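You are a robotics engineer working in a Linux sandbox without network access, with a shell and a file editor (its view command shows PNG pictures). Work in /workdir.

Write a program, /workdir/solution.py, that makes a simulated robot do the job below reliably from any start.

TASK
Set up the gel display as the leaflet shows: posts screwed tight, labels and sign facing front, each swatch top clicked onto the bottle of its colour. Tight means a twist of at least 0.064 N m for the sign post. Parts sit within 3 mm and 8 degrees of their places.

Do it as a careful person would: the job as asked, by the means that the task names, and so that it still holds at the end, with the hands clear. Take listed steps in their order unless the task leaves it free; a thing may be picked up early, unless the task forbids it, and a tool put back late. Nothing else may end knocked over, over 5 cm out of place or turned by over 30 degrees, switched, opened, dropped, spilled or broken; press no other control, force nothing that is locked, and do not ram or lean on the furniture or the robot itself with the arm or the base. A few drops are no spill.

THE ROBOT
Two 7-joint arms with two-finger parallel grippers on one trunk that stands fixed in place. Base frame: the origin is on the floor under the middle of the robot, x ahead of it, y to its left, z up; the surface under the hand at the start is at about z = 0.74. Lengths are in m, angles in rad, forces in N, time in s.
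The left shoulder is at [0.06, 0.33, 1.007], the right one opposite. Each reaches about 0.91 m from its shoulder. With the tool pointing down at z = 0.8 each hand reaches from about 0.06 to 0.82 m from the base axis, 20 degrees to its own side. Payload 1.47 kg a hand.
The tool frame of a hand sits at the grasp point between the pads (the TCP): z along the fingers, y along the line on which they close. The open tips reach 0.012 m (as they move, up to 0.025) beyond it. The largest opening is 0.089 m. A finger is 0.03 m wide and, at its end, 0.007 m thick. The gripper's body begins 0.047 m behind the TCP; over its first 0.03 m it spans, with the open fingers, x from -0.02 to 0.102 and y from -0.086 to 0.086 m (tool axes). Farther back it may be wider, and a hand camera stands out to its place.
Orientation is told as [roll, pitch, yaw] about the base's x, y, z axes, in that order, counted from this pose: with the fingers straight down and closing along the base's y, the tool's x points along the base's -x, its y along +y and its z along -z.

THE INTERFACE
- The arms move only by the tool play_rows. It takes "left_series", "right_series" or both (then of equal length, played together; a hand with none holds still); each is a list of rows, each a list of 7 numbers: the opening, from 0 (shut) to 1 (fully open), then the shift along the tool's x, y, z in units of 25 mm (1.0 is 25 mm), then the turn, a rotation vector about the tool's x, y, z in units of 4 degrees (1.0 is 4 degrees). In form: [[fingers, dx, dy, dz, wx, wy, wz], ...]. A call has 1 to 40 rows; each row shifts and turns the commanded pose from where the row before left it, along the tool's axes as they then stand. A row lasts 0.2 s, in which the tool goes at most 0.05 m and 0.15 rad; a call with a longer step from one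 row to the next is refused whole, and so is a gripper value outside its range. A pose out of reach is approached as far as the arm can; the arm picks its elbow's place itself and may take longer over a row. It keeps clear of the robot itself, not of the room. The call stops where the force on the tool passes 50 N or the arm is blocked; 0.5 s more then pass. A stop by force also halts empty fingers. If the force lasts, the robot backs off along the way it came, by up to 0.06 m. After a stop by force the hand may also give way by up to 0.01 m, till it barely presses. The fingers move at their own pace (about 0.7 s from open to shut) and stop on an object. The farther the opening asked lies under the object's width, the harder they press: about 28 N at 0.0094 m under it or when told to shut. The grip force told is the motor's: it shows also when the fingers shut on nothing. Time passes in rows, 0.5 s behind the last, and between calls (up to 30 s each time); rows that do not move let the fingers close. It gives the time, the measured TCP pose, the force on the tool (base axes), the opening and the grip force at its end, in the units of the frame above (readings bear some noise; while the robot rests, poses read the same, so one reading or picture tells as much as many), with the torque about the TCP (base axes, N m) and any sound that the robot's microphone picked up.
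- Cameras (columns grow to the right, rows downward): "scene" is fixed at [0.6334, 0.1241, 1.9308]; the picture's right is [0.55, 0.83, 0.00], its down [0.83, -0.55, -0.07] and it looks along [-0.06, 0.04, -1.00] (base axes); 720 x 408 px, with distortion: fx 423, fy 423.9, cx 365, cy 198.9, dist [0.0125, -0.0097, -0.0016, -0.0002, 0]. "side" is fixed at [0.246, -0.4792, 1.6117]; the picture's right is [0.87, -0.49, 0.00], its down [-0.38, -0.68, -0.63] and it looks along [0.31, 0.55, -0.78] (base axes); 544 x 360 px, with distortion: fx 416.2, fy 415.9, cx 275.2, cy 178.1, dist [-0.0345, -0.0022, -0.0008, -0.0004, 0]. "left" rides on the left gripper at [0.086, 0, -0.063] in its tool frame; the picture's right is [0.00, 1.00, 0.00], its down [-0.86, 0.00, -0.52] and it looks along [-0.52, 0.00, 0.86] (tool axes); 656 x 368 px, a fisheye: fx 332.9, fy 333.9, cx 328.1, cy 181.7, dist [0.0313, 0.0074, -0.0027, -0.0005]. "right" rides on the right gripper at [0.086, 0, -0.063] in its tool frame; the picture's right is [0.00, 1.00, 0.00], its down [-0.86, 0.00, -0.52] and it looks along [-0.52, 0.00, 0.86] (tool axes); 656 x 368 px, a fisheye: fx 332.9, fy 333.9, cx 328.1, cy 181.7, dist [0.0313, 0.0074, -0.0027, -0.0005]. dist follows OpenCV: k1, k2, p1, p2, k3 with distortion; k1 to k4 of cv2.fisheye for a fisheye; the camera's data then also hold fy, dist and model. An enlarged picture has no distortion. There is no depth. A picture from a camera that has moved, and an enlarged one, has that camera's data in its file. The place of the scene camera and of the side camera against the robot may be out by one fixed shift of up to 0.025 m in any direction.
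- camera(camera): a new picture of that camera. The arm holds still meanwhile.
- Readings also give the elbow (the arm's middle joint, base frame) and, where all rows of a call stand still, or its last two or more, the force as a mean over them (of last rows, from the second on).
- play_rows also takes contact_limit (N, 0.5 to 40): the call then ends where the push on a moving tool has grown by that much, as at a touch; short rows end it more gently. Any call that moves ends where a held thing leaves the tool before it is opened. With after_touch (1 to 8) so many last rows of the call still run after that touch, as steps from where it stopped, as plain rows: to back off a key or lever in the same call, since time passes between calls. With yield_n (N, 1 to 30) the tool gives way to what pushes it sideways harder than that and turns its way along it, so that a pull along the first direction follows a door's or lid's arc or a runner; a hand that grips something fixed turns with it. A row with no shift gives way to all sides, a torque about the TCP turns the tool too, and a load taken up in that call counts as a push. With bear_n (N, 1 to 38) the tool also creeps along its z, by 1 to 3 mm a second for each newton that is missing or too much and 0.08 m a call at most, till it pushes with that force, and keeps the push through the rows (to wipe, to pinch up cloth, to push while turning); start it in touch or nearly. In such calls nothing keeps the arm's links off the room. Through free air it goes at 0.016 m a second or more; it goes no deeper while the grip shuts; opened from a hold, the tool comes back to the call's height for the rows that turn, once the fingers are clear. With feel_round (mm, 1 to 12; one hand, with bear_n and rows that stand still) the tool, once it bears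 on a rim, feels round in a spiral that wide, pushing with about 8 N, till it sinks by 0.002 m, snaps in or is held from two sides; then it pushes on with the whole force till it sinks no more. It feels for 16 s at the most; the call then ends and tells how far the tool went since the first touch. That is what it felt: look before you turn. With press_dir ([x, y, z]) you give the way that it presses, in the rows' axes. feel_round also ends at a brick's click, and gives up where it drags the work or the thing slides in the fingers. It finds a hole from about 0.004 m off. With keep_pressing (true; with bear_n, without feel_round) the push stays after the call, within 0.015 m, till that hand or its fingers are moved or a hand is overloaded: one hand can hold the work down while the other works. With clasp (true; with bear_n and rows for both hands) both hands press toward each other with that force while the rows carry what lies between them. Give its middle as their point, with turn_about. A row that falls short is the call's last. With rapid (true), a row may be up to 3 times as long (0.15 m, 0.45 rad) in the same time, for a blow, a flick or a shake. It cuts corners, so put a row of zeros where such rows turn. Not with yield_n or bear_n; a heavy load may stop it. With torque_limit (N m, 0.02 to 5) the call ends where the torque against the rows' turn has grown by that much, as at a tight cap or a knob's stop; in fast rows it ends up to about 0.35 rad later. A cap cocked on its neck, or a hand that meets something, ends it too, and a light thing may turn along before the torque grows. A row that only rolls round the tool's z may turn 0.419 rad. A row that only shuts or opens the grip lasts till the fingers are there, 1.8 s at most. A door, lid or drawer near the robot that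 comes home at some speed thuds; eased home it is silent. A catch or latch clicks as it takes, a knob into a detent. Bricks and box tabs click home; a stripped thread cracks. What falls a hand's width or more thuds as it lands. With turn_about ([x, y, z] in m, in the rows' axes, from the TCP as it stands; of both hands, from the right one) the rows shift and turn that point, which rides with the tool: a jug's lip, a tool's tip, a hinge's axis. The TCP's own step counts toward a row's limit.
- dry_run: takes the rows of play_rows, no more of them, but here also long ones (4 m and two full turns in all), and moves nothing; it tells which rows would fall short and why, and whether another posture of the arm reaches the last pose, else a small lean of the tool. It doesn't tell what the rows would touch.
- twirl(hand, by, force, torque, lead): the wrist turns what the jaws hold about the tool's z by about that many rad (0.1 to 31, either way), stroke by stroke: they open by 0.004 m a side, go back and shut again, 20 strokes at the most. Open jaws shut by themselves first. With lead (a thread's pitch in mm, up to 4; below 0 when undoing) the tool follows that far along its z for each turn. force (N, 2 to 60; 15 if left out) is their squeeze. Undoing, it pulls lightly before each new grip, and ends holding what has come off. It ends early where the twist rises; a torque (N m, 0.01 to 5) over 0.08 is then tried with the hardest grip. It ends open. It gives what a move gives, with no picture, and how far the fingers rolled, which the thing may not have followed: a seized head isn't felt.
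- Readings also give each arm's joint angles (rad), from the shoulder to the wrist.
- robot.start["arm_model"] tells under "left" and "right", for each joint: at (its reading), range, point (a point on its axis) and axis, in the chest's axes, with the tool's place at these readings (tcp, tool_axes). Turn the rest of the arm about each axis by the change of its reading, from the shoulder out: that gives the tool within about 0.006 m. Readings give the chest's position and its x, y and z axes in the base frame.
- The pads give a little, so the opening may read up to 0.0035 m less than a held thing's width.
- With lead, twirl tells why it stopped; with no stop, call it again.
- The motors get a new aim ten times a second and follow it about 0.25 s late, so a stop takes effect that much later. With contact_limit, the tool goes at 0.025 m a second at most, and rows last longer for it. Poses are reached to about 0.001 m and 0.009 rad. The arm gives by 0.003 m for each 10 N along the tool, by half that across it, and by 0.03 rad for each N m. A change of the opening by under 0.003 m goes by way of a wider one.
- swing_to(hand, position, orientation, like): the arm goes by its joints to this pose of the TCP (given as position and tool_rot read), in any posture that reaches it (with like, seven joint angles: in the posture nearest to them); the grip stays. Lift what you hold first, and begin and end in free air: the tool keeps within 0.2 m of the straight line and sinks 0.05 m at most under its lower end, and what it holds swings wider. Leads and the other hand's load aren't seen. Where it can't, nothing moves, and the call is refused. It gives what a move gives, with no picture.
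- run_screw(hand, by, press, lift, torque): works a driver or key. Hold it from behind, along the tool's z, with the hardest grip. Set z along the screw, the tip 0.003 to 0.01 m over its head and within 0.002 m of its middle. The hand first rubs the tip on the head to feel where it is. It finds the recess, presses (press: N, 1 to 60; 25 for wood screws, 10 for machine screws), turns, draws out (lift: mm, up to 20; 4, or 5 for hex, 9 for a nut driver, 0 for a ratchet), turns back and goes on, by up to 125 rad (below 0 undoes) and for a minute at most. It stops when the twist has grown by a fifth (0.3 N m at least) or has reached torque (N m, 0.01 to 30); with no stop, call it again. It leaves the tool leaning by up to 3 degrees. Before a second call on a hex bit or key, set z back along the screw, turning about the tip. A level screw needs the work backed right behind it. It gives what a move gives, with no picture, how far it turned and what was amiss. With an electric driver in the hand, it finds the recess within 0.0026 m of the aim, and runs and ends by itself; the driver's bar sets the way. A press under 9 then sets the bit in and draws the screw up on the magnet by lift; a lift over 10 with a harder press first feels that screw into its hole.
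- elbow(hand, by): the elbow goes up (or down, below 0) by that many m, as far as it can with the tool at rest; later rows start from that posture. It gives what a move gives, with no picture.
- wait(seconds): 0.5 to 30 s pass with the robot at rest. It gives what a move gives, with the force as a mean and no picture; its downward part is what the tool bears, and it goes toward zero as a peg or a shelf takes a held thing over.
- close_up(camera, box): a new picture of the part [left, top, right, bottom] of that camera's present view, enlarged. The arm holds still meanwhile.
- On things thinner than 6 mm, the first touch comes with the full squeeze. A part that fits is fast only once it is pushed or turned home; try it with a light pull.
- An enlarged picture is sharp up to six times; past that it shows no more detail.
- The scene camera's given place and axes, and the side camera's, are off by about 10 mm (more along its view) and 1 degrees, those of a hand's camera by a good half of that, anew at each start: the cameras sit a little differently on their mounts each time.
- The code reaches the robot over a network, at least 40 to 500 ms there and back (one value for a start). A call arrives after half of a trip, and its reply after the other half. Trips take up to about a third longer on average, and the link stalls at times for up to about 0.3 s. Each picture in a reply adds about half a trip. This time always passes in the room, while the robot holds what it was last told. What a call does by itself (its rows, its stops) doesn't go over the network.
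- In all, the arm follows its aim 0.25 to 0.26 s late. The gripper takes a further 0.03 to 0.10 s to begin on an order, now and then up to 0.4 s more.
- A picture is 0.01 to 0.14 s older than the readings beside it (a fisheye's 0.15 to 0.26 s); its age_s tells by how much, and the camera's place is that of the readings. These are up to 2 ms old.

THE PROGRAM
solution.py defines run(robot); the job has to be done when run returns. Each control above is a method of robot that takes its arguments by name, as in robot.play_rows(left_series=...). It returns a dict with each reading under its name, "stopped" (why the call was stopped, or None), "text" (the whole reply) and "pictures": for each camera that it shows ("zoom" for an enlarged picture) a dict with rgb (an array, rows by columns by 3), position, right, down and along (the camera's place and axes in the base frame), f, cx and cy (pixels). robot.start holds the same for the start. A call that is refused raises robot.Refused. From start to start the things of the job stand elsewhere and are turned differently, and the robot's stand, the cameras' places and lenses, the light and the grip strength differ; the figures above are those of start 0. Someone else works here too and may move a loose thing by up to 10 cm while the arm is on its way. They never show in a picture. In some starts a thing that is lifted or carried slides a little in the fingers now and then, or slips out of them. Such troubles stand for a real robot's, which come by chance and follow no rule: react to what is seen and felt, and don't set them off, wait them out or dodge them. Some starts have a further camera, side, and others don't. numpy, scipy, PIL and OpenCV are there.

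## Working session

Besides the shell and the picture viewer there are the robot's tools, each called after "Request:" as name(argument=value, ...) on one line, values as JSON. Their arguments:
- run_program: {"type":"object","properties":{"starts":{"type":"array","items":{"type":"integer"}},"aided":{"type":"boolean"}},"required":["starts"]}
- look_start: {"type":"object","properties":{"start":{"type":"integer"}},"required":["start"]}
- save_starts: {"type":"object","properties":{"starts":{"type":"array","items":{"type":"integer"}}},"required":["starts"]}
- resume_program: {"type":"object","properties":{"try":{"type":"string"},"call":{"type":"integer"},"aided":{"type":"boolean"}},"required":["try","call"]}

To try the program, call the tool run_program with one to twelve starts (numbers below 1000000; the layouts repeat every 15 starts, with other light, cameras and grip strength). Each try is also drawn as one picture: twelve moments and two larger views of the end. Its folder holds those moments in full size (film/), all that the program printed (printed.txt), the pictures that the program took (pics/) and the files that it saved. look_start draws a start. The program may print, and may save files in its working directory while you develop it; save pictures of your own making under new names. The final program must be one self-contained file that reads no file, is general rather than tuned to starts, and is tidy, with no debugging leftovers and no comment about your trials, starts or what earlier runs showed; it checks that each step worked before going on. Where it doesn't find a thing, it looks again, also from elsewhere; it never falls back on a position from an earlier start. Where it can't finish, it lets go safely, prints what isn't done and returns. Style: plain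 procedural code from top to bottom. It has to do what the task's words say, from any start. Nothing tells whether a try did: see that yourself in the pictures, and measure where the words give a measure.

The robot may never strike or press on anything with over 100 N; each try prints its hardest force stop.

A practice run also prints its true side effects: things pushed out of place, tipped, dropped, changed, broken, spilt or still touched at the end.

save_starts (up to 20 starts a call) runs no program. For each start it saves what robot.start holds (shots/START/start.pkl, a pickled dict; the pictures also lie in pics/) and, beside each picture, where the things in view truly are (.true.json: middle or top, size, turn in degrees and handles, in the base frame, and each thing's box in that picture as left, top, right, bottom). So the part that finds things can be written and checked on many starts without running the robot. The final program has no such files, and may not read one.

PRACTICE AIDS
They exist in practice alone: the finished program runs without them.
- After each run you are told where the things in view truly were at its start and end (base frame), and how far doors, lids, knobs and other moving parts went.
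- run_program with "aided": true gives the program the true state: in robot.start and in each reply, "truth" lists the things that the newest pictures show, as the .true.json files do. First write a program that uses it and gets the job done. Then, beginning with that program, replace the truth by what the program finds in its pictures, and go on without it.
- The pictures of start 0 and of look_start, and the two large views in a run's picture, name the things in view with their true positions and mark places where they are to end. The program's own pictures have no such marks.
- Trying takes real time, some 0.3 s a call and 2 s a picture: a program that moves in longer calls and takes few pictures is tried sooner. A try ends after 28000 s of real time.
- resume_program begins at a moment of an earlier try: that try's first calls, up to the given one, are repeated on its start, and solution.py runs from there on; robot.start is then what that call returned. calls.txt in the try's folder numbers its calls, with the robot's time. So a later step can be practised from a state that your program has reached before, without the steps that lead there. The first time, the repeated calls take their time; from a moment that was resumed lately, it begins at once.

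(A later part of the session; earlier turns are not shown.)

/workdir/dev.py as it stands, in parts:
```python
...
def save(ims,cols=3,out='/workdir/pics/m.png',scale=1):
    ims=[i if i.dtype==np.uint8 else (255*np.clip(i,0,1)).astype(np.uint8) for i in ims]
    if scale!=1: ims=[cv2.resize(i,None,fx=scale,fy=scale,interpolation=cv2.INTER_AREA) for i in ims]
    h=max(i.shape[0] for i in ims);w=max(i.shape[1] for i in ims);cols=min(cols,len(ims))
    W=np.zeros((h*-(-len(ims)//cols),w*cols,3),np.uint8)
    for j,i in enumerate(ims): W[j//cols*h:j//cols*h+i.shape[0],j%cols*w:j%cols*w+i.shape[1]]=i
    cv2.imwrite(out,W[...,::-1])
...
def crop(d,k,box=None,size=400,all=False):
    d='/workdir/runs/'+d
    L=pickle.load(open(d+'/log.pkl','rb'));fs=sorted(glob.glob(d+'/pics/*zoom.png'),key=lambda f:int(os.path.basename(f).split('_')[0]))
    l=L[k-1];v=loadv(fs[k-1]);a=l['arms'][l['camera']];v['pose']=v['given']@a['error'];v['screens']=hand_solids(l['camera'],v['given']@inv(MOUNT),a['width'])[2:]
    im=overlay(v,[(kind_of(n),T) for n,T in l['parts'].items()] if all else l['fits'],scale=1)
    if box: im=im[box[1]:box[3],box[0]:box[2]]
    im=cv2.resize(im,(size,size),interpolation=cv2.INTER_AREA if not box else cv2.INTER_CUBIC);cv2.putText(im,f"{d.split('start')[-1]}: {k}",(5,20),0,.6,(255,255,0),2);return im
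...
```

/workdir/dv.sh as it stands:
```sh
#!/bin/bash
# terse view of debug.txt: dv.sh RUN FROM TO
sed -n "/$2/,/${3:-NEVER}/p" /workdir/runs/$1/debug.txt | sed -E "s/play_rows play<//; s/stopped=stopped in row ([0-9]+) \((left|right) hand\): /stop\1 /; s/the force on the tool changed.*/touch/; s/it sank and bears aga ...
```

Request:
run_program(starts=[121,122,123,124,125,126,127,128,129,130,131,132], aided=true)

```text
start 121: the program ran to its end; ended at 1790 s after 589 calls; force stops 0; side effects: none; picture: runs/030_start121/film.png
truly, at the start (base frame, m): display plinth middle [0.68, 0.198, 0.757], turned 178.0 degrees; display sign middle [0.868, -0.134, 0.777], turned -82.0 degrees; display riser middle [0.844, 0.454, 0.761], turned -107.0 degrees; red gel bottle middle [0.74, 0.48, 0.776], turned -75.0 degrees; orange gel bottle middle [0.667, 0.383, 0.776], turned -98.0 degrees; yellow gel bottle middle [0.732, 0.328, 0.776], turned -91.0 degrees; green gel bottle middle [0.649, 0.559, 0.776], turned -87.0 degrees; teal gel bottle middle [0.558, 0.322, 0.776], turned -82.0 degrees; blue gel bottle middle [0.742, 0.386, 0.776], turned -12.0 degrees; purple gel bottle middle [0.568, 0.399, 0.776], turned 44.0 degrees; pink gel bottle middle [0.699, 0.582, 0.776], turned -100.0 degrees; sign post middle [0.806, -0.097, 0.829], turned -82.0 degrees; sign post middle [0.819, -0.186, 0.829], turned -82.0 degrees; red swatch top middle [0.597, -0.084, 0.758], turned -96.0 degrees; orange swatch top middle [0.59, -0.201, 0.758], turned 157.0 degrees; yellow swatch top middle [0.703, -0.016, 0.758], turned -112.0 degrees
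truly, at the end (base frame, m): display plinth middle [0.481, 0.029, 0.757], turned -163.0 degrees; display sign middle [0.5, -0.029, 0.94], turned -163.0 degrees; display riser middle [0.487, 0.012, 0.783], turned -163.0 degrees; red gel bottle middle [0.577, 0.038, 0.832], turned -163.0 degrees; orange gel bottle middle [0.516, 0.02, 0.832], turned -163.0 degrees; yellow gel bottle middle [0.456, 0.003, 0.832], turned -163.0 degrees; green gel bottle middle [0.397, -0.016, 0.832], turned -163.0 degrees; teal gel bottle middle [0.556, 0.099, 0.79], turned -163.0 degrees; blue gel bottle middle [0.497, 0.082, 0.79], turned -163.0 degrees; purple gel bottle middle [0.438, 0.063, 0.79], turned -162.0 degrees; pink gel bottle middle [0.378, 0.046, 0.79], turned -162.0 degrees; sign post middle [0.394, -0.062, 0.842], turned -60.0 degrees; sign post middle [0.604, 0.003, 0.842], turned -60.0 degrees; red swatch top middle [0.577, 0.038, 0.876], turned -163.0 degrees; orange swatch top middle [0.516, 0.02, 0.876], turned -162.0 degrees; yellow swatch top middle [0.456, 0.003, 0.876], turned -162.0 degrees
The display is set up.

start 122: the program ran to its end; ended at 1745 s after 578 calls; force stops 0; side effects: none; picture: runs/030_start122/film.png
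truly, at the start (base frame, m): display plinth middle [0.576, 0.031, 0.757], turned -16.0 degrees; display sign middle [0.799, -0.321, 0.777], turned -95.0 degrees; display riser middle [0.882, 0.39, 0.761], turned 151.0 degrees; red gel bottle middle [0.697, 0.377, 0.776], turned -65.0 degrees; orange gel bottle middle [0.552, 0.199, 0.776], turned -118.0 degrees; yellow gel bottle middle [0.774, 0.19, 0.776], turned 42.0 degrees; green gel bottle middle [0.618, 0.44, 0.776], turned -133.0 degrees; teal gel bottle middle [0.634, 0.277, 0.776], turned -78.0 degrees; blue gel bottle middle [0.703, 0.265, 0.776], turned -88.0 degrees; purple gel bottle middle [0.515, 0.258, 0.776], turned -147.0 degrees; pink gel bottle middle [0.639, 0.354, 0.776], turned -118.0 degrees; sign post middle [0.747, -0.271, 0.829], turned -95.0 degrees; sign post middle [0.739, -0.361, 0.829], turned -95.0 degrees; red swatch top middle [0.528, -0.292, 0.758], turned -168.0 degrees; orange swatch top middle [0.595, -0.273, 0.758], turned -84.0 degrees; yellow swatch top middle [0.659, -0.142, 0.758], turned -88.0 degrees
truly, at the end (base frame, m): display plinth middle [0.468, 0.029, 0.757], turned -14.0 degrees; display sign middle [0.484, 0.088, 0.94], turned -14.0 degrees; display riser middle [0.472, 0.047, 0.783], turned -14.0 degrees; red gel bottle middle [0.382, 0.069, 0.832], turned -14.0 degrees; orange gel bottle middle [0.442, 0.054, 0.832], turned -14.0 degrees; yellow gel bottle middle [0.503, 0.038, 0.832], turned -14.0 degrees; green gel bottle middle [0.562, 0.023, 0.832], turned -15.0 degrees; teal gel bottle middle [0.367, 0.006, 0.79], turned -14.0 degrees; blue gel bottle middle [0.426, -0.009, 0.79], turned -14.0 degrees; purple gel bottle middle [0.487, -0.024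, 0.79], turned -13.0 degrees; pink gel bottle middle [0.547, -0.037, 0.79], turned -14.0 degrees; sign post middle [0.59, 0.062, 0.842], turned -60.0 degrees; sign post middle [0.376, 0.115, 0.842], turned -19.0 degrees; red swatch top middle [0.382, 0.069, 0.876], turned -15.0 degrees; orange swatch top middle [0.442, 0.054, 0.876], turned -11.0 degrees; yellow swatch top middle [0.503, 0.038, 0.876], turned -14.0 degrees
The display is set up.

start 123: the program ran to its end; ended at 1635 s after 561 calls; force stops 0; side effects: none; picture: runs/030_start123/film.png
truly, at the start (base frame, m): display plinth middle [0.598, -0.017, 0.757], turned -22.0 degrees; display sign middle [0.784, -0.295, 0.777], turned -86.0 degrees; display riser middle [0.869, 0.248, 0.761], turned 15.0 degrees; red gel bottle middle [0.671, 0.324, 0.776], turned -94.0 degrees; orange gel bottle middle [0.5, 0.239, 0.776], turned -69.0 degrees; yellow gel bottle middle [0.704, 0.162, 0.776], turned -63.0 degrees; green gel bottle middle [0.742, 0.368, 0.776], turned -112.0 degrees; teal gel bottle middle [0.646, 0.14, 0.776], turned -101.0 degrees; blue gel bottle middle [0.65, 0.246, 0.776], turned -97.0 degrees; purple gel bottle middle [0.576, 0.313, 0.776], turned -102.0 degrees; pink gel bottle middle [0.654, 0.406, 0.776], turned -120.0 degrees; sign post middle [0.725, -0.254, 0.829], turned -86.0 degrees; sign post middle [0.731, -0.344, 0.829], turned -86.0 degrees; red swatch top middle [0.52, -0.313, 0.758], turned -117.0 degrees; orange swatch top middle [0.551, -0.377, 0.758], turned -27.0 degrees; yellow swatch top middle [0.549, -0.185, 0.758], turned -58.0 degrees
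truly, at the end (base frame, m): display plinth middle [0.497, -0.014, 0.757], turned -23.0 degrees; display sign middle [0.52, 0.043, 0.94], turned -23.0 degrees; display riser middle [0.504, 0.002, 0.783], turned -23.0 degrees; red gel bottle middle [0.418, 0.037, 0.832], turned -22.0 degrees; orange gel bottle middle [0.475, 0.013, 0.832], turned -22.0 degrees; yellow gel bottle middle [0.533, -0.01, 0.832], turned -24.0 degrees; green gel bottle middle [0.589, -0.034, 0.832], turned -22.0 degrees; teal gel bottle middle [0.394, -0.021, 0.79], turned -23.0 degrees; blue gel bottle middle [0.451, -0.044, 0.79], turned -23.0 degrees; purple gel bottle middle [0.507, -0.069, 0.79], turned -23.0 degrees; pink gel bottle middle [0.565, -0.092, 0.79], turned -23.0 degrees; sign post middle [0.622, 0.0, 0.842], turned -54.0 degrees; sign post middle [0.419, 0.085, 0.842], turned -14.0 degrees; red swatch top middle [0.418, 0.037, 0.876], turned -24.0 degrees; orange swatch top middle [0.475, 0.013, 0.876], turned -23.0 degrees; yellow swatch top middle [0.533, -0.01, 0.876], turned -24.0 degrees
The display is set up.

start 124: the program ran to its end; ended at 1760 s after 601 calls; force stops 0; side effects: none; picture: runs/030_start124/film.png
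truly, at the start (base frame, m): display plinth middle [0.502, 0.064, 0.757], turned -169.0 degrees; display sign middle [0.806, -0.108, 0.777], turned -96.0 degrees; display riser middle [0.903, 0.511, 0.761], turned 127.0 degrees; red gel bottle middle [0.731, 0.468, 0.776], turned -102.0 degrees; orange gel bottle middle [0.479, 0.309, 0.776], turned -142.0 degrees; yellow gel bottle middle [0.818, 0.19, 0.776], turned -50.0 degrees; green gel bottle middle [0.511, 0.511, 0.776], turned -122.0 degrees; teal gel bottle middle [0.561, 0.332, 0.776], turned 168.0 degrees; blue gel bottle middle [0.684, 0.324, 0.776], turned -120.0 degrees; purple gel bottle middle [0.566, 0.392, 0.776], turned -81.0 degrees; pink gel bottle middle [0.565, 0.45, 0.776], turned -89.0 degrees; sign post middle [0.755, -0.057, 0.829], turned -96.0 degrees; sign post middle [0.746, -0.147, 0.829], turned -96.0 degrees; red swatch top middle [0.542, -0.231, 0.758], turned -157.0 degrees; orange swatch top middle [0.727, -0.281, 0.758], turned -75.0 degrees; yellow swatch top middle [0.69, -0.063, 0.758], turned -91.0 degrees
truly, at the end (base frame, m): display plinth middle [0.467, 0.036, 0.757], turned -168.0 degrees; display sign middle [0.481, -0.024, 0.94], turned -168.0 degrees; display riser middle [0.471, 0.019, 0.783], turned 12.0 degrees; red gel bottle middle [0.562, 0.038, 0.832], turned -168.0 degrees; orange gel bottle middle [0.502, 0.025, 0.832], turned -168.0 degrees; yellow gel bottle middle [0.441, 0.013, 0.832], turned -168.0 degrees; green gel bottle middle [0.38, -0.001, 0.832], turned -168.0 degrees; teal gel bottle middle [0.548, 0.101, 0.79], turned -167.0 degrees; blue gel bottle middle [0.488, 0.089, 0.79], turned -168.0 degrees; purple gel bottle middle [0.427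, 0.075, 0.79], turned -169.0 degrees; pink gel bottle middle [0.366, 0.062, 0.79], turned -168.0 degrees; sign post middle [0.373, -0.047, 0.842], turned -82.0 degrees; sign post middle [0.588, 0.0, 0.842], turned -83.0 degrees; red swatch top middle [0.562, 0.038, 0.876], turned -167.0 degrees; orange swatch top middle [0.502, 0.025, 0.876], turned -166.0 degrees; yellow swatch top middle [0.441, 0.013, 0.876], turned -165.0 degrees
The display is set up.

start 125: the program ran to its end; ended at 1867 s after 607 calls; force stops 0; side effects: none; picture: runs/030_start125/film.png
truly, at the start (base frame, m): display plinth middle [0.658, 0.062, 0.757], turned -170.0 degrees; display sign middle [0.818, -0.32, 0.777], turned -90.0 degrees; display riser middle [0.857, 0.375, 0.761], turned -84.0 degrees; red gel bottle middle [0.716, 0.377, 0.776], turned -88.0 degrees; orange gel bottle middle [0.555, 0.273, 0.776], turned -106.0 degrees; yellow gel bottle middle [0.713, 0.195, 0.776], turned -80.0 degrees; green gel bottle middle [0.55, 0.45, 0.776], turned -95.0 degrees; teal gel bottle middle [0.563, 0.219, 0.776], turned -101.0 degrees; blue gel bottle middle [0.765, 0.207, 0.776], turned -75.0 degrees; purple gel bottle middle [0.638, 0.412, 0.776], turned -38.0 degrees; pink gel bottle middle [0.773, 0.391, 0.776], turned -83.0 degrees; sign post middle [0.763, -0.274, 0.829], turned -90.0 degrees; sign post middle [0.762, -0.364, 0.829], turned -90.0 degrees; red swatch top middle [0.524, -0.162, 0.758], turned -91.0 degrees; orange swatch top middle [0.64, -0.278, 0.758], turned -129.0 degrees; yellow swatch top middle [0.716, -0.103, 0.758], turned -120.0 degrees
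truly, at the end (base frame, m): display plinth middle [0.489, 0.024, 0.757], turned -179.0 degrees; display sign middle [0.489, -0.038, 0.94], turned -179.0 degrees; display riser middle [0.489, 0.006, 0.783], turned -179.0 degrees; red gel bottle middle [0.582, 0.008, 0.832], turned -179.0 degrees; orange gel bottle middle [0.52, 0.007, 0.832], turned -179.0 degrees; yellow gel bottle middle [0.458, 0.005, 0.832], turned -179.0 degrees; green gel bottle middle [0.396, 0.004, 0.832], turned -179.0 degrees; teal gel bottle middle [0.58, 0.071, 0.79], turned -179.0 degrees; blue gel bottle middle [0.519, 0.07, 0.79], turned -179.0 degrees; purple gel bottle middle [0.456, 0.069, 0.79], turned -180.0 degrees; pink gel bottle middle [0.394, 0.068, 0.79], turned -179.0 degrees; sign post middle [0.38, -0.039, 0.842], turned -43.0 degrees; sign post middle [0.6, -0.036, 0.842], turned -36.0 degrees; red swatch top middle [0.582, 0.008, 0.876], turned -179.0 degrees; orange swatch top middle [0.52, 0.007, 0.876], turned -178.0 degrees; yellow swatch top middle [0.458, 0.005, 0.876], turned -179.0 degrees
Setback: the left hand was stopped: stopped in row 32 (left hand): the held thing left the tool; th
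The display is set up.

start 126: the program ran to its end; ended at 1994 s after 605 calls; force stops 0; side effects: none; picture: runs/030_start126/film.png
truly, at the start (base frame, m): display plinth middle [0.616, 0.059, 0.757], turned -3.0 degrees; display sign middle [0.827, -0.197, 0.777], turned -80.0 degrees; display riser middle [0.782, 0.348, 0.761], turned -96.0 degrees; red gel bottle middle [0.694, 0.389, 0.776], turned -64.0 degrees; orange gel bottle middle [0.591, 0.289, 0.776], turned 167.0 degrees; yellow gel bottle middle [0.681, 0.238, 0.776], turned -94.0 degrees; green gel bottle middle [0.705, 0.505, 0.776], turned 69.0 degrees; teal gel bottle middle [0.625, 0.214, 0.776], turned -72.0 degrees; blue gel bottle middle [0.702, 0.299, 0.776], turned -122.0 degrees; purple gel bottle middle [0.53, 0.341, 0.776], turned -61.0 degrees; pink gel bottle middle [0.616, 0.413, 0.776], turned 46.0 degrees; sign post middle [0.764, -0.162, 0.829], turned -80.0 degrees; sign post middle [0.779, -0.25, 0.829], turned -80.0 degrees; red swatch top middle [0.515, -0.249, 0.758], turned -85.0 degrees; orange swatch top middle [0.588, -0.38, 0.758], turned -91.0 degrees; yellow swatch top middle [0.636, -0.058, 0.758], turned -176.0 degrees
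truly, at the end (base frame, m): display plinth middle [0.493, -0.019, 0.757], turned 25.0 degrees; display sign middle [0.468, 0.037, 0.94], turned 24.0 degrees; display riser middle [0.485, -0.002, 0.783], turned -155.0 degrees; red gel bottle middle [0.4, -0.041, 0.832], turned 24.0 degrees; orange gel bottle middle [0.457, -0.015, 0.832], turned 24.0 degrees; yellow gel bottle middle [0.513, 0.011, 0.832], turned 24.0 degrees; green gel bottle middle [0.57, 0.037, 0.832], turned 25.0 degrees; teal gel bottle middle [0.427, -0.1, 0.79], turned 24.0 degrees; blue gel bottle middle [0.483, -0.074, 0.79], turned 24.0 degrees; purple gel bottle middle [0.54, -0.049, 0.79], turned 24.0 degrees; pink gel bottle middle [0.596, -0.022, 0.79], turned 25.0 degrees; sign post middle [0.567, 0.082, 0.842], turned -55.0 degrees; sign post middle [0.367, -0.009, 0.842], turned -56.0 degrees; red swatch top middle [0.4, -0.041, 0.876], turned 23.0 degrees; orange swatch top middle [0.457, -0.015, 0.876], turned 25.0 degrees; yellow swatch top middle [0.513, 0.011, 0.876], turned 25.0 degrees
Setback: the last look shows that not all sits well
Setback: the red top has moved
The display is set up.

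start 127: the program ran to its end; ended at 1837 s after 592 calls; force stops 0; side effects: none; picture: runs/030_start127/film.png
truly, at the start (base frame, m): display plinth middle [0.533, 0.041, 0.757], turned 85.0 degrees; display sign middle [0.814, -0.228, 0.777], turned -92.0 degrees; display riser middle [0.799, 0.145, 0.761], turned 80.0 degrees; red gel bottle middle [0.555, 0.303, 0.776], turned -74.0 degrees; orange gel bottle middle [0.635, 0.291, 0.776], turned -118.0 degrees; yellow gel bottle middle [0.688, 0.111, 0.776], turned -54.0 degrees; green gel bottle middle [0.624, 0.453, 0.776], turned -99.0 degrees; teal gel bottle middle [0.608, 0.23, 0.776], turned -52.0 degrees; blue gel bottle middle [0.709, 0.258, 0.776], turned -108.0 degrees; purple gel bottle middle [0.555, 0.408, 0.776], turned 73.0 degrees; pink gel bottle middle [0.698, 0.371, 0.776], turned -168.0 degrees; sign post middle [0.759, -0.181, 0.829], turned -92.0 degrees; sign post middle [0.757, -0.271, 0.829], turned -92.0 degrees; red swatch top middle [0.508, -0.176, 0.758], turned -125.0 degrees; orange swatch top middle [0.693, -0.369, 0.758], turned -68.0 degrees; yellow swatch top middle [0.703, -0.091, 0.758], turned -91.0 degrees
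truly, at the end (base frame, m): display plinth middle [0.497, 0.022, 0.757], turned 99.0 degrees; display sign middle [0.438, 0.012, 0.94], turned 99.0 degrees; display riser middle [0.479, 0.02, 0.783], turned -81.0 degrees; red gel bottle middle [0.493, -0.072, 0.832], turned 99.0 degrees; orange gel bottle middle [0.485, -0.011, 0.832], turned 99.0 degrees; yellow gel bottle middle [0.474, 0.051, 0.832], turned 99.0 degrees; green gel bottle middle [0.464, 0.111, 0.832], turned 99.0 degrees; teal gel bottle middle [0.558, -0.063, 0.79], turned 100.0 degrees; blue gel bottle middle [0.547, -0.001, 0.79], turned 99.0 degrees; purple gel bottle middle [0.538, 0.06, 0.79], turned 99.0 degrees; pink gel bottle middle [0.527, 0.122, 0.79], turned 99.0 degrees; sign post middle [0.419, 0.121, 0.842], turned -30.0 degrees; sign post middle [0.454, -0.096, 0.842], turned -75.0 degrees; red swatch top middle [0.493, -0.072, 0.876], turned 100.0 degrees; orange swatch top middle [0.485, -0.011, 0.876], turned 100.0 degrees; yellow swatch top middle [0.474, 0.051, 0.876], turned 99.0 degrees
Setback: the purple top has moved
The display is set up.

start 128: the program ran to its end; ended at 2259 s after 742 calls; force stops 0; side effects: none; picture: runs/030_start128/film.png
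truly, at the start (base frame, m): display plinth middle [0.664, -0.119, 0.757], turned -7.0 degrees; display sign middle [0.794, -0.427, 0.777], turned -100.0 degrees; display riser middle [0.908, 0.276, 0.761], turned -12.0 degrees; red gel bottle middle [0.792, 0.163, 0.776], turned -81.0 degrees; orange gel bottle middle [0.514, 0.155, 0.776], turned -97.0 degrees; yellow gel bottle middle [0.774, 0.11, 0.776], turned -72.0 degrees; green gel bottle middle [0.505, 0.249, 0.776], turned -39.0 degrees; teal gel bottle middle [0.662, 0.132, 0.776], turned -125.0 degrees; blue gel bottle middle [0.709, 0.069, 0.776], turned -135.0 degrees; purple gel bottle middle [0.633, 0.284, 0.776], turned -124.0 degrees; pink gel bottle middle [0.711, 0.346, 0.776], turned 82.0 degrees; sign post middle [0.747, -0.374, 0.829], turned -100.0 degrees; sign post middle [0.732, -0.462, 0.829], turned -100.0 degrees; red swatch top middle [0.487, -0.336, 0.758], turned -97.0 degrees; orange swatch top middle [0.667, -0.45, 0.758], turned -93.0 degrees; yellow swatch top middle [0.667, -0.266, 0.758], turned -99.0 degrees
truly, at the end (base frame, m): display plinth middle [0.489, -0.018, 0.757], turned -9.0 degrees; display sign middle [0.5, 0.043, 0.94], turned -9.0 degrees; display riser middle [0.492, 0.0, 0.783], turned 171.0 degrees; red gel bottle middle [0.4, 0.015, 0.832], turned -9.0 degrees; orange gel bottle middle [0.462, 0.005, 0.832], turned -9.0 degrees; yellow gel bottle middle [0.522, -0.005, 0.832], turned -9.0 degrees; green gel bottle middle [0.583, -0.014, 0.832], turned -9.0 degrees; teal gel bottle middle [0.391, -0.049, 0.79], turned -9.0 degrees; blue gel bottle middle [0.452, -0.058, 0.79], turned -9.0 degrees; purple gel bottle middle [0.513, -0.067, 0.79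], turned -9.0 degrees; pink gel bottle middle [0.573, -0.078, 0.79], turned -10.0 degrees; sign post middle [0.608, 0.025, 0.842], turned -64.0 degrees; sign post middle [0.39, 0.06, 0.842], turned -12.0 degrees; red swatch top middle [0.4, 0.015, 0.876], turned -10.0 degrees; orange swatch top middle [0.462, 0.005, 0.876], turned -10.0 degrees; yellow swatch top middle [0.522, -0.005, 0.876], turned -10.0 degrees
Setback: the left hand did not get to its place
Setback: the left hand did not get to its place
Setback: the purple bottle is not rightly in the left hand
Setback: the blue top has slid in the right hand
The display is set up.

start 129: the program ran to its end; ended at 1644 s after 553 calls; force stops 0; side effects: none; picture: runs/030_start129/film.png
truly, at the start (base frame, m): display plinth middle [0.556, 0.031, 0.757], turned -5.0 degrees; display sign middle [0.801, -0.329, 0.777], turned -102.0 degrees; display riser middle [0.859, 0.427, 0.761], turned -81.0 degrees; red gel bottle middle [0.712, 0.351, 0.776], turned -77.0 degrees; orange gel bottle middle [0.528, 0.292, 0.776], turned -142.0 degrees; yellow gel bottle middle [0.759, 0.132, 0.776], turned -116.0 degrees; green gel bottle middle [0.512, 0.421, 0.776], turned -122.0 degrees; teal gel bottle middle [0.612, 0.26, 0.776], turned -47.0 degrees; blue gel bottle middle [0.734, 0.294, 0.776], turned -109.0 degrees; purple gel bottle middle [0.586, 0.358, 0.776], turned -125.0 degrees; pink gel bottle middle [0.585, 0.42, 0.776], turned -72.0 degrees; sign post middle [0.756, -0.273, 0.829], turned -102.0 degrees; sign post middle [0.737, -0.361, 0.829], turned -102.0 degrees; red swatch top middle [0.571, -0.277, 0.758], turned -66.0 degrees; orange swatch top middle [0.647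, -0.368, 0.758], turned 22.0 degrees; yellow swatch top middle [0.723, -0.129, 0.758], turned -102.0 degrees
truly, at the end (base frame, m): display plinth middle [0.471, 0.008, 0.757], turned -6.0 degrees; display sign middle [0.478, 0.068, 0.94], turned -6.0 degrees; display riser middle [0.474, 0.026, 0.783], turned -7.0 degrees; red gel bottle middle [0.381, 0.037, 0.832], turned -7.0 degrees; orange gel bottle middle [0.442, 0.031, 0.832], turned -6.0 degrees; yellow gel bottle middle [0.504, 0.023, 0.832], turned -6.0 degrees; green gel bottle middle [0.565, 0.016, 0.832], turned -6.0 degrees; teal gel bottle middle [0.373, -0.027, 0.79], turned -6.0 degrees; blue gel bottle middle [0.435, -0.035, 0.79], turned -6.0 degrees; purple gel bottle middle [0.497, -0.041, 0.79], turned -6.0 degrees; pink gel bottle middle [0.559, -0.049, 0.79], turned -7.0 degrees; sign post middle [0.587, 0.056, 0.842], turned -64.0 degrees; sign post middle [0.369, 0.081, 0.842], turned -55.0 degrees; red swatch top middle [0.381, 0.037, 0.876], turned -4.0 degrees; orange swatch top middle [0.442, 0.031, 0.876], turned -8.0 degrees; yellow swatch top middle [0.504, 0.023, 0.876], turned -4.0 degrees
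The display is set up.

start 130: the program ran to its end; ended at 2090 s after 671 calls; force stops 0; side effects: none; picture: runs/030_start130/film.png
truly, at the start (base frame, m): display plinth middle [0.499, 0.145, 0.757], turned -22.0 degrees; display sign middle [0.819, -0.136, 0.777], turned -84.0 degrees; display riser middle [0.858, 0.525, 0.761], turned 27.0 degrees; red gel bottle middle [0.768, 0.374, 0.776], turned -46.0 degrees; orange gel bottle middle [0.534, 0.386, 0.776], turned -39.0 degrees; yellow gel bottle middle [0.685, 0.304, 0.776], turned 80.0 degrees; green gel bottle middle [0.559, 0.52, 0.776], turned -123.0 degrees; teal gel bottle middle [0.6, 0.31, 0.776], turned -70.0 degrees; blue gel bottle middle [0.664, 0.368, 0.776], turned -113.0 degrees; purple gel bottle middle [0.498, 0.456, 0.776], turned -74.0 degrees; pink gel bottle middle [0.576, 0.459, 0.776], turned -124.0 degrees; sign post middle [0.759, -0.097, 0.829], turned -84.0 degrees; sign post middle [0.768, -0.187, 0.829], turned -84.0 degrees; red swatch top middle [0.487, -0.139, 0.758], turned -108.0 degrees; orange swatch top middle [0.704, -0.263, 0.758], turned -96.0 degrees; yellow swatch top middle [0.556, -0.089, 0.758], turned -103.0 degrees
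truly, at the end (base frame, m): display plinth middle [0.449, 0.066, 0.757], turned -49.0 degrees; display sign middle [0.496, 0.107, 0.94], turned -49.0 degrees; display riser middle [0.464, 0.078, 0.783], turned -49.0 degrees; red gel bottle middle [0.404, 0.148, 0.832], turned -49.0 degrees; orange gel bottle middle [0.443, 0.1, 0.832], turned -49.0 degrees; yellow gel bottle middle [0.484, 0.054, 0.832], turned -48.0 degrees; green gel bottle middle [0.525, 0.007, 0.832], turned -50.0 degrees; teal gel bottle middle [0.354, 0.107, 0.79], turned -49.0 degrees; blue gel bottle middle [0.395, 0.06, 0.79], turned -49.0 degrees; purple gel bottle middle [0.435, 0.014, 0.79], turned -49.0 degrees; pink gel bottle middle [0.476, -0.034, 0.79], turned -50.0 degrees; sign post middle [0.567, 0.023, 0.842], turned -83.0 degrees; sign post middle [0.424, 0.189, 0.842], turned -43.0 degrees; red swatch top middle [0.404, 0.148, 0.876], turned -49.0 degrees; orange swatch top middle [0.443, 0.1, 0.876], turned -47.0 degrees; yellow swatch top middle [0.484, 0.054, 0.876], turned -49.0 degrees
Setback: the blue top has moved
Setback: the blue top is not where it was seen
The display is set up.

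start 131: the program ran to its end; ended at 1892 s after 643 calls; force stops 0; side effects: none; picture: runs/030_start131/film.png
truly, at the start (base frame, m): display plinth middle [0.633, 0.15, 0.757], turned 90.0 degrees; display sign middle [0.805, -0.195, 0.777], turned -95.0 degrees; display riser middle [0.792, 0.54, 0.761], turned 82.0 degrees; red gel bottle middle [0.687, 0.441, 0.776], turned 47.0 degrees; orange gel bottle middle [0.468, 0.341, 0.776], turned -93.0 degrees; yellow gel bottle middle [0.75, 0.235, 0.776], turned -77.0 degrees; green gel bottle middle [0.538, 0.499, 0.776], turned -64.0 degrees; teal gel bottle middle [0.477, 0.262, 0.776], turned -82.0 degrees; blue gel bottle middle [0.582, 0.333, 0.776], turned -98.0 degrees; purple gel bottle middle [0.612, 0.442, 0.776], turned 95.0 degrees; pink gel bottle middle [0.58, 0.55, 0.776], turned -93.0 degrees; sign post middle [0.753, -0.146, 0.829], turned -95.0 degrees; sign post middle [0.746, -0.235, 0.829], turned -95.0 degrees; red swatch top middle [0.544, -0.095, 0.758], turned 128.0 degrees; orange swatch top middle [0.557, -0.211, 0.758], turned -69.0 degrees; yellow swatch top middle [0.752, 0.0, 0.758], turned -99.0 degrees
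truly, at the end (base frame, m): display plinth middle [0.478, 0.033, 0.757], turned 66.0 degrees; display sign middle [0.423, 0.058, 0.94], turned 66.0 degrees; display riser middle [0.461, 0.041, 0.783], turned 66.0 degrees; red gel bottle middle [0.423, -0.045, 0.832], turned 67.0 degrees; orange gel bottle middle [0.449, 0.012, 0.832], turned 66.0 degrees; yellow gel bottle middle [0.473, 0.069, 0.832], turned 66.0 degrees; green gel bottle middle [0.499, 0.126, 0.832], turned 66.0 degrees; teal gel bottle middle [0.481, -0.071, 0.79], turned 66.0 degrees; blue gel bottle middle [0.507, -0.015, 0.79], turned 66.0 degrees; purple gel bottle middle [0.533, 0.042, 0.79], turned 66.0 degrees; pink gel bottle middle [0.557, 0.098, 0.79], turned 66.0 degrees; sign post middle [0.467, 0.158, 0.842], turned -74.0 degrees; sign post middle [0.377, -0.043, 0.842], turned -74.0 degrees; red swatch top middle [0.423, -0.045, 0.876], turned 67.0 degrees; orange swatch top middle [0.449, 0.012, 0.876], turned 68.0 degrees; yellow swatch top middle [0.473, 0.069, 0.876], turned 67.0 degrees
The display is set up.

start 132: the program ran to its end; ended at 1814 s after 581 calls; force stops 0; side effects: none; picture: runs/030_start132/film.png
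truly, at the start (base frame, m): display plinth middle [0.517, 0.016, 0.757], turned -6.0 degrees; display sign middle [0.797, -0.217, 0.777], turned -91.0 degrees; display riser middle [0.769, 0.326, 0.761], turned -83.0 degrees; red gel bottle middle [0.68, 0.373, 0.776], turned 64.0 degrees; orange gel bottle middle [0.498, 0.242, 0.776], turned 146.0 degrees; yellow gel bottle middle [0.817, 0.146, 0.776], turned -50.0 degrees; green gel bottle middle [0.608, 0.467, 0.776], turned -57.0 degrees; teal gel bottle middle [0.639, 0.202, 0.776], turned -62.0 degrees; blue gel bottle middle [0.613, 0.274, 0.776], turned -94.0 degrees; purple gel bottle middle [0.676, 0.265, 0.776], turned -80.0 degrees; pink gel bottle middle [0.619, 0.387, 0.776], turned -79.0 degrees; sign post middle [0.741, -0.171, 0.829], turned -91.0 degrees; sign post middle [0.74, -0.261, 0.829], turned -91.0 degrees; red swatch top middle [0.492, -0.289, 0.758], turned -84.0 degrees; orange swatch top middle [0.665, -0.397, 0.758], turned -60.0 degrees; yellow swatch top middle [0.639, -0.115, 0.758], turned -81.0 degrees
truly, at the end (base frame, m): display plinth middle [0.469, 0.008, 0.757], turned -4.0 degrees; display sign middle [0.473, 0.07, 0.94], turned -4.0 degrees; display riser middle [0.469, 0.026, 0.783], turned -4.0 degrees; red gel bottle middle [0.376, 0.032, 0.832], turned -4.0 degrees; orange gel bottle middle [0.438, 0.028, 0.832], turned -4.0 degrees; yellow gel bottle middle [0.5, 0.025, 0.832], turned -3.0 degrees; green gel bottle middle [0.562, 0.02, 0.832], turned -4.0 degrees; teal gel bottle middle [0.374, -0.031, 0.79], turned -4.0 degrees; blue gel bottle middle [0.435, -0.035, 0.79], turned -4.0 degrees; purple gel bottle middle [0.496, -0.039, 0.79], turned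 -3.0 degrees; pink gel bottle middle [0.559, -0.044, 0.79], turned -4.0 degrees; sign post middle [0.583, 0.062, 0.842], turned -46.0 degrees; sign post middle [0.363, 0.076, 0.842], turned -47.0 degrees; red swatch top middle [0.376, 0.032, 0.876], turned -5.0 degrees; orange swatch top middle [0.438, 0.028, 0.876], turned -2.0 degrees; yellow swatch top middle [0.5, 0.025, 0.876], turned -4.0 degrees
Setback: the plinth was not seen from near by
The display is set up.
```

```bash
cd /workdir; f() { grep -B$3 -A$4 -m1 "SETBACK $2" runs/030_start$1/debug.txt | sed -E "s/play_rows play<//; s/stopped=stopped in row ([0-9]+) \((left|right) hand\): /stop\1 /; s/the force on the tool changed.*/touch/; s/ +/ /g" | cut -c1-150; echo; }; f 126 "the last look" 6 0; f 126 "the red top has" 8 0; ./dv.sh 030_start126 'SETBACK the red top has' | tail -22 | cut -c1-130; echo; f 128 "the left hand did not" 5 0; grep -n SETBACK runs/030_start128/debug.txt | cut -c1-150;  f 128 "the purple bottle is not" 6 0; f 128 "the blue top has slid" 4 0; f 132 "the plinth was not" 5 0
```

```text
 545 1828.9 elbow travel<rest<fetch {'by': 0.3} z 1.0807 F [0.5, 0.0, -0.3] w 0.0335 [-0. -0.5 0.4 2.3 0.3 1.2 2.2]
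 548 1839.1 refine see_at_place sign pic142 share 0.97 d [ 0.3 -0.6 0. ] 0.4
 548 1839.1 done sign (466.4 37.0 912.0 y24.2 l0.0) true (468 37 912 y24 l0)
 552 1851.8 refine audit plinth pic144 share 0.96 d [0.3 0.5 0. ] 0.1
 552 1851.8 refine see_at_place top pic144 share 0.98 d [ 3.4 -1.6 3.4] 0.3
 552 1851.8 AUDIT there 20 fitted 19
 552 1851.8 SETBACK the last look shows that not all sits well work<carry_on<traced<attempt<attempt

 566 1885.7 refine see_at_place top pic150 share 0.97 d [ 3.7 -1.8 3.4] 0.2
 566 1885.7 refine see_at_place sign pic150 share 0.97 d [ 0.1 2.8 -0.1] 0.5
 566 1885.7 AUDIT there 20 fitted 19
 566 1885.7 found missing [] (491.9 -17.6 740.0 y24.5 l0.0)
 566 1885.7 INSTALL red top
 566 1885.7 ADJUST red top
 566 1885.7 close_on right red top cost 10 roll 2.05
 569 1896.9 refine close_on top pic151 share 0.59 d [-2.4 -1.3 0. ] 11.2
 569 1896.9 SETBACK the red top has moved close_on<take_hold<adjust<install<work<carry_on<traced<attempt<attempt

 569 1896.9 SETBACK the red top has moved close_on<take_hold<adjust<work<carry_on<traced<attempt<attempt
 579 1914.0 refine survey plinth pic155 share 0.98 d [0.1 0.2 0. ] 0.0
 583 1929.0 refine audit plinth pic157 share 0.97 d [-0.2 -0.1 0. ] 0.0
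 583 1929.0 AUDIT there 20 fitted 19
 583 1929.0 found missing [] (491.8 -17.5 740.0 y24.5 l0.0)
 583 1929.0 INSTALL red top
 583 1929.0 ADJUST red top
 583 1929.0 close_on right red top cost 10 roll 2.05
 586 1939.9 refine close_on top pic158 share 0.83 d [ 0.7 -0.7 0. ] 5.8
 587 1944.0 close_on<take_hold cl5 z 0.8871 F [0.2, -0.4, 0.8] w 0.0402
 588 1945.7 width 0.0234 err [-0.3 0.4 -0.5] lag [ 1.2 -1.3 -0.8] [ 1. -1. -0.1]
 590 1949.3 press<adjust {'bear_n': 12} z 0.887 F [-1.4, -1.3, 9.9] w 0.0234
 591 1951.4 press<adjust {'bear_n': 1} z 0.887 F [-0.6, -0.1, 3.4] w 0.0234
 594 1955.7 refine see_at_place top pic159 share 0.84 d [-0.2 -1.2 0. ] 6.0
 594 1955.7 done red top (400.6 -40.6 858.3 y30.5 l0.0) true (400 -41 858 y23 l0)
 600 1979.0 refine audit plinth pic161 share 0.98 d [ 0. -0. 0.] 0.0
 600 1979.0 AUDIT there 20 fitted 20
 605 1993.5 cpu 173

 298 1053.9 load pic78 share 0.94 d [ 0.7 0.1 -0. ] 0.8 off 0.5 0.5 0.6 true-fit [-0.9 -0.9 0.5]
 301 1057.8 refine see_at_place bottle pic79 share 0.94 d [0.2 1. 0. ] 0.2
 301 1057.8 done green bottle (583.3 -14.1 796.0 y-9.5 l0.0) true (584 -14 796 y-9 l0)
 301 1057.8 INSTALL red top
 302 1059.5 elbow travel<rest<nearer_hand {'by': 0.3} z 0.901 F [1.0, 0.1, 0.5] w 0.0336 [ 3.1 -0.9 -2.1 1.4 -0.7 1.3 -1. ]
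 304 1062.8 SETBACK the left hand did not get to its place travel<rest<nearer_hand<fetch<install<work<carry_on<traced<attempt

217: 304 1062.8 SETBACK the left hand did not get to its place travel<rest<nearer_hand<fetch<install<work<carry_on<traced<attempt
219: 310 1070.3 SETBACK the left hand did not get to its place travel<rest<overview<survey<carry_on<traced<attempt<attempt
344: 476 1517.0 SETBACK the purple bottle is not rightly in the left hand check_hold<pick_up<fetch<install<work<carry_on<traced<attempt<attempt
421: 586 1821.2 SETBACK the blue top has slid in the right hand measure_load<seat<fetch<install<work<carry_on<traced<attempt<attempt
 469 1502.3 inspected purple bottle (632.1 283.6 740.0 y-124.4 l0.0) true (633 284 740 y-124 l0)
 469 1502.3 close_on left purple bottle cost 0 roll -2.03
 472 1509.3 refine close_on bottle pic118 share 0.99 d [ 0.3 -0.2 0. ] 0.0
 473 1512.4 close_on<take_hold {'contact_limit': 5} z 0.8102 F [-0.6, 0.8, 0.2] w 0.0336
 474 1513.9 width 0.0176 err [-0.1 -0.1 0.4] lag [-0.1 -0.7 0.4] [-0.1 -0.8 0.1]
 476 1517.0 open_to<pick_up {} z 0.8373 F [0.1, 0.0, -0.1] w 0.0002 stop1 the held thing left the tool; the commanded pose is now the 
 476 1517.0 SETBACK the purple bottle is not rightly in the left hand check_hold<pick_up<fetch<install<work<carry_on<traced<attempt<attempt

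 580 1806.7 refine close_on top pic145 share 0.98 d [-0.4 -0. 0. ] 0.6
 581 1810.1 close_on<take_hold {'contact_limit': 5} z 0.7665 F [-0.1, 0.0, -0.2] w 0.0396
 582 1811.6 width 0.0236 err [0.5 0.8 0.2] lag [0.3 0.1 1.3] [-0.1 -0.9 1.1]
 586 1821.2 load pic146 share 0.48 d [ 0.8 -0.9 7.1] 3.4 off 1.1 15.5 3.3
 586 1821.2 SETBACK the blue top has slid in the right hand measure_load<seat<fetch<install<work<carry_on<traced<attempt<attempt

 1 3.4 swing_to swing<traced<attempt {} z 1.0194 F [0.4, 0.1, -0.3] w 0.089 [-0.6 -0.7 -0.2 2.5 -0.2 1.4 0.2]
 2 7.2 swing_to swing<traced<attempt {} z 1.0202 F [0.3, -0.6, 0.6] w 0.0889 [-0.6 -0.7 -0.2 2.5 -0.2 1.4 0.2]
 10 12.4 found missing [] (534.9 7.7 740.0 y-5.8 l0.0)
 12 30.0 found missing ['plinth'] False
 12 30.0 SETBACK the plinth was not seen from near by get_bearings<carry_on<traced<attempt<attempt
```

```bash
cd /workdir && export OMP_NUM_THREADS=1; grep -E "elbow|swing_to|INSTALL|SETB" runs/030_start128/debug.txt | sed -n '/INSTALL yellow bottle/,/INSTALL orange top/p' | sed -E "s/ F \[[^]]*\] w [0-9.]+//; s/\{.*\}//" | cut -c1-120; grep -B2 -A14 -m1 "SETBACK the blue top has moved" runs/030_start130/debug.txt | grep -v elbow | cut -c1-120; cat > t45.py <<'EOF'
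exec(open("dev.py").read())
ims=[crop('030_start126',k) for k in (143,144,151,159)]+[crop('030_start132',k,all=True) for k in (5,10)]+[crop('030_start128',146)]
save(ims,4)
EOF
python3 t45.py
```

```text
 256  940.4 INSTALL yellow bottle
 278  999.3 INSTALL green bottle
 284 1021.1   elbow travel<close_on<take_hold  z 0.8435 [ 1.4 -0.2 -1.2  2.5 -0.3  0.7 -1.4]
 291 1034.7   elbow travel<seat<fetch  z 0.836 [ 2.7 -0.2 -2.5  2.3 -0.2  0.7 -2.1]
 301 1057.8 INSTALL red top
 302 1059.5   elbow travel<rest<nearer_hand  z 0.901 [ 3.1 -0.9 -2.1  1.4 -0.7  1.3 -1. ]
 304 1062.8 SETBACK the left hand did not get to its place travel<rest<nearer_hand<fetch<install<work<carry_on<traced<at
 309 1069.2   elbow travel<rest<overview  z 1.0127 [ 3.1 -1.  -1.6  1.1 -1.1  1.8 -0.9]
 310 1070.3 SETBACK the left hand did not get to its place travel<rest<overview<survey<carry_on<traced<attempt<attempt
 315 1076.2   elbow travel<rest<overview  z 1.0153 [ 3.1 -1.  -1.6  1.1 -1.1  1.8 -0.9]
 317 1086.8   swing_to swing<rest<overview  z 1.0198 [-0.6 -0.7 -0.2  2.5 -0.2  1.4  0.2]
 324 1099.3   elbow travel<audit<survey  z 1.0208 [ 0.2 -0.7  0.3  2.5  0.3  1.1  2. ]
 328 1110.1 INSTALL red top
 350 1175.5 INSTALL orange top
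 515 1653.7  close_on right blue top cost 0 roll -1.72
 518 1662.6   refine close_on top pic133 share 0.00 d [0.1 0.1 0. ] 0.0
 518 1662.6 SETBACK the blue top has moved close_on<take_hold<pick_up<fetch<install<work<carry_on<traced<attempt
 528 1678.2   refine survey plinth pic137 share 0.99 d [-1.   0.5  0. ] 0.1
 534 1702.2   refine audit plinth pic139 share 0.98 d [0.5 0.2 0. ] 0.1
 534 1702.2   refine see_at_place top pic139 share 0.38 d [ 3.3  0.6 -5.9] 0.4
 534 1702.2   refine see_at_place top pic139 share 0.34 d [ 3.5  3.  -3.7] 0.5
 536 1708.5   refine see_at_place top pic140 share 0.20 d [ 2.  -4.3  0. ] 3.5
 536 1708.5   refine see_at_place top pic140 share 0.13 d [-0.6  3.5  0. ] 0.6
 536 1708.5 AUDIT there 16 fitted 16
 536 1708.5 found missing [] (448.8 66.4 740.0 y-49.3 l0.0)
 536 1708.5 INSTALL blue top
 545 1739.8   fallen pic144 share 0.34 (401.3 -263.5 752.5 y84.8 l92.4)
 545 1739.8 SETBACK the blue top is not where it was seen inspect<fetch<install<work<carry_on<traced<attempt<attempt
 555 1762.5   refine survey plinth pic148 share 0.98 d [-0.5 -0.2  0. ] 0.1
 562 1788.1   refine audit plinth pic150 share 0.99 d [0.4 0.4 0. ] 0.0
```

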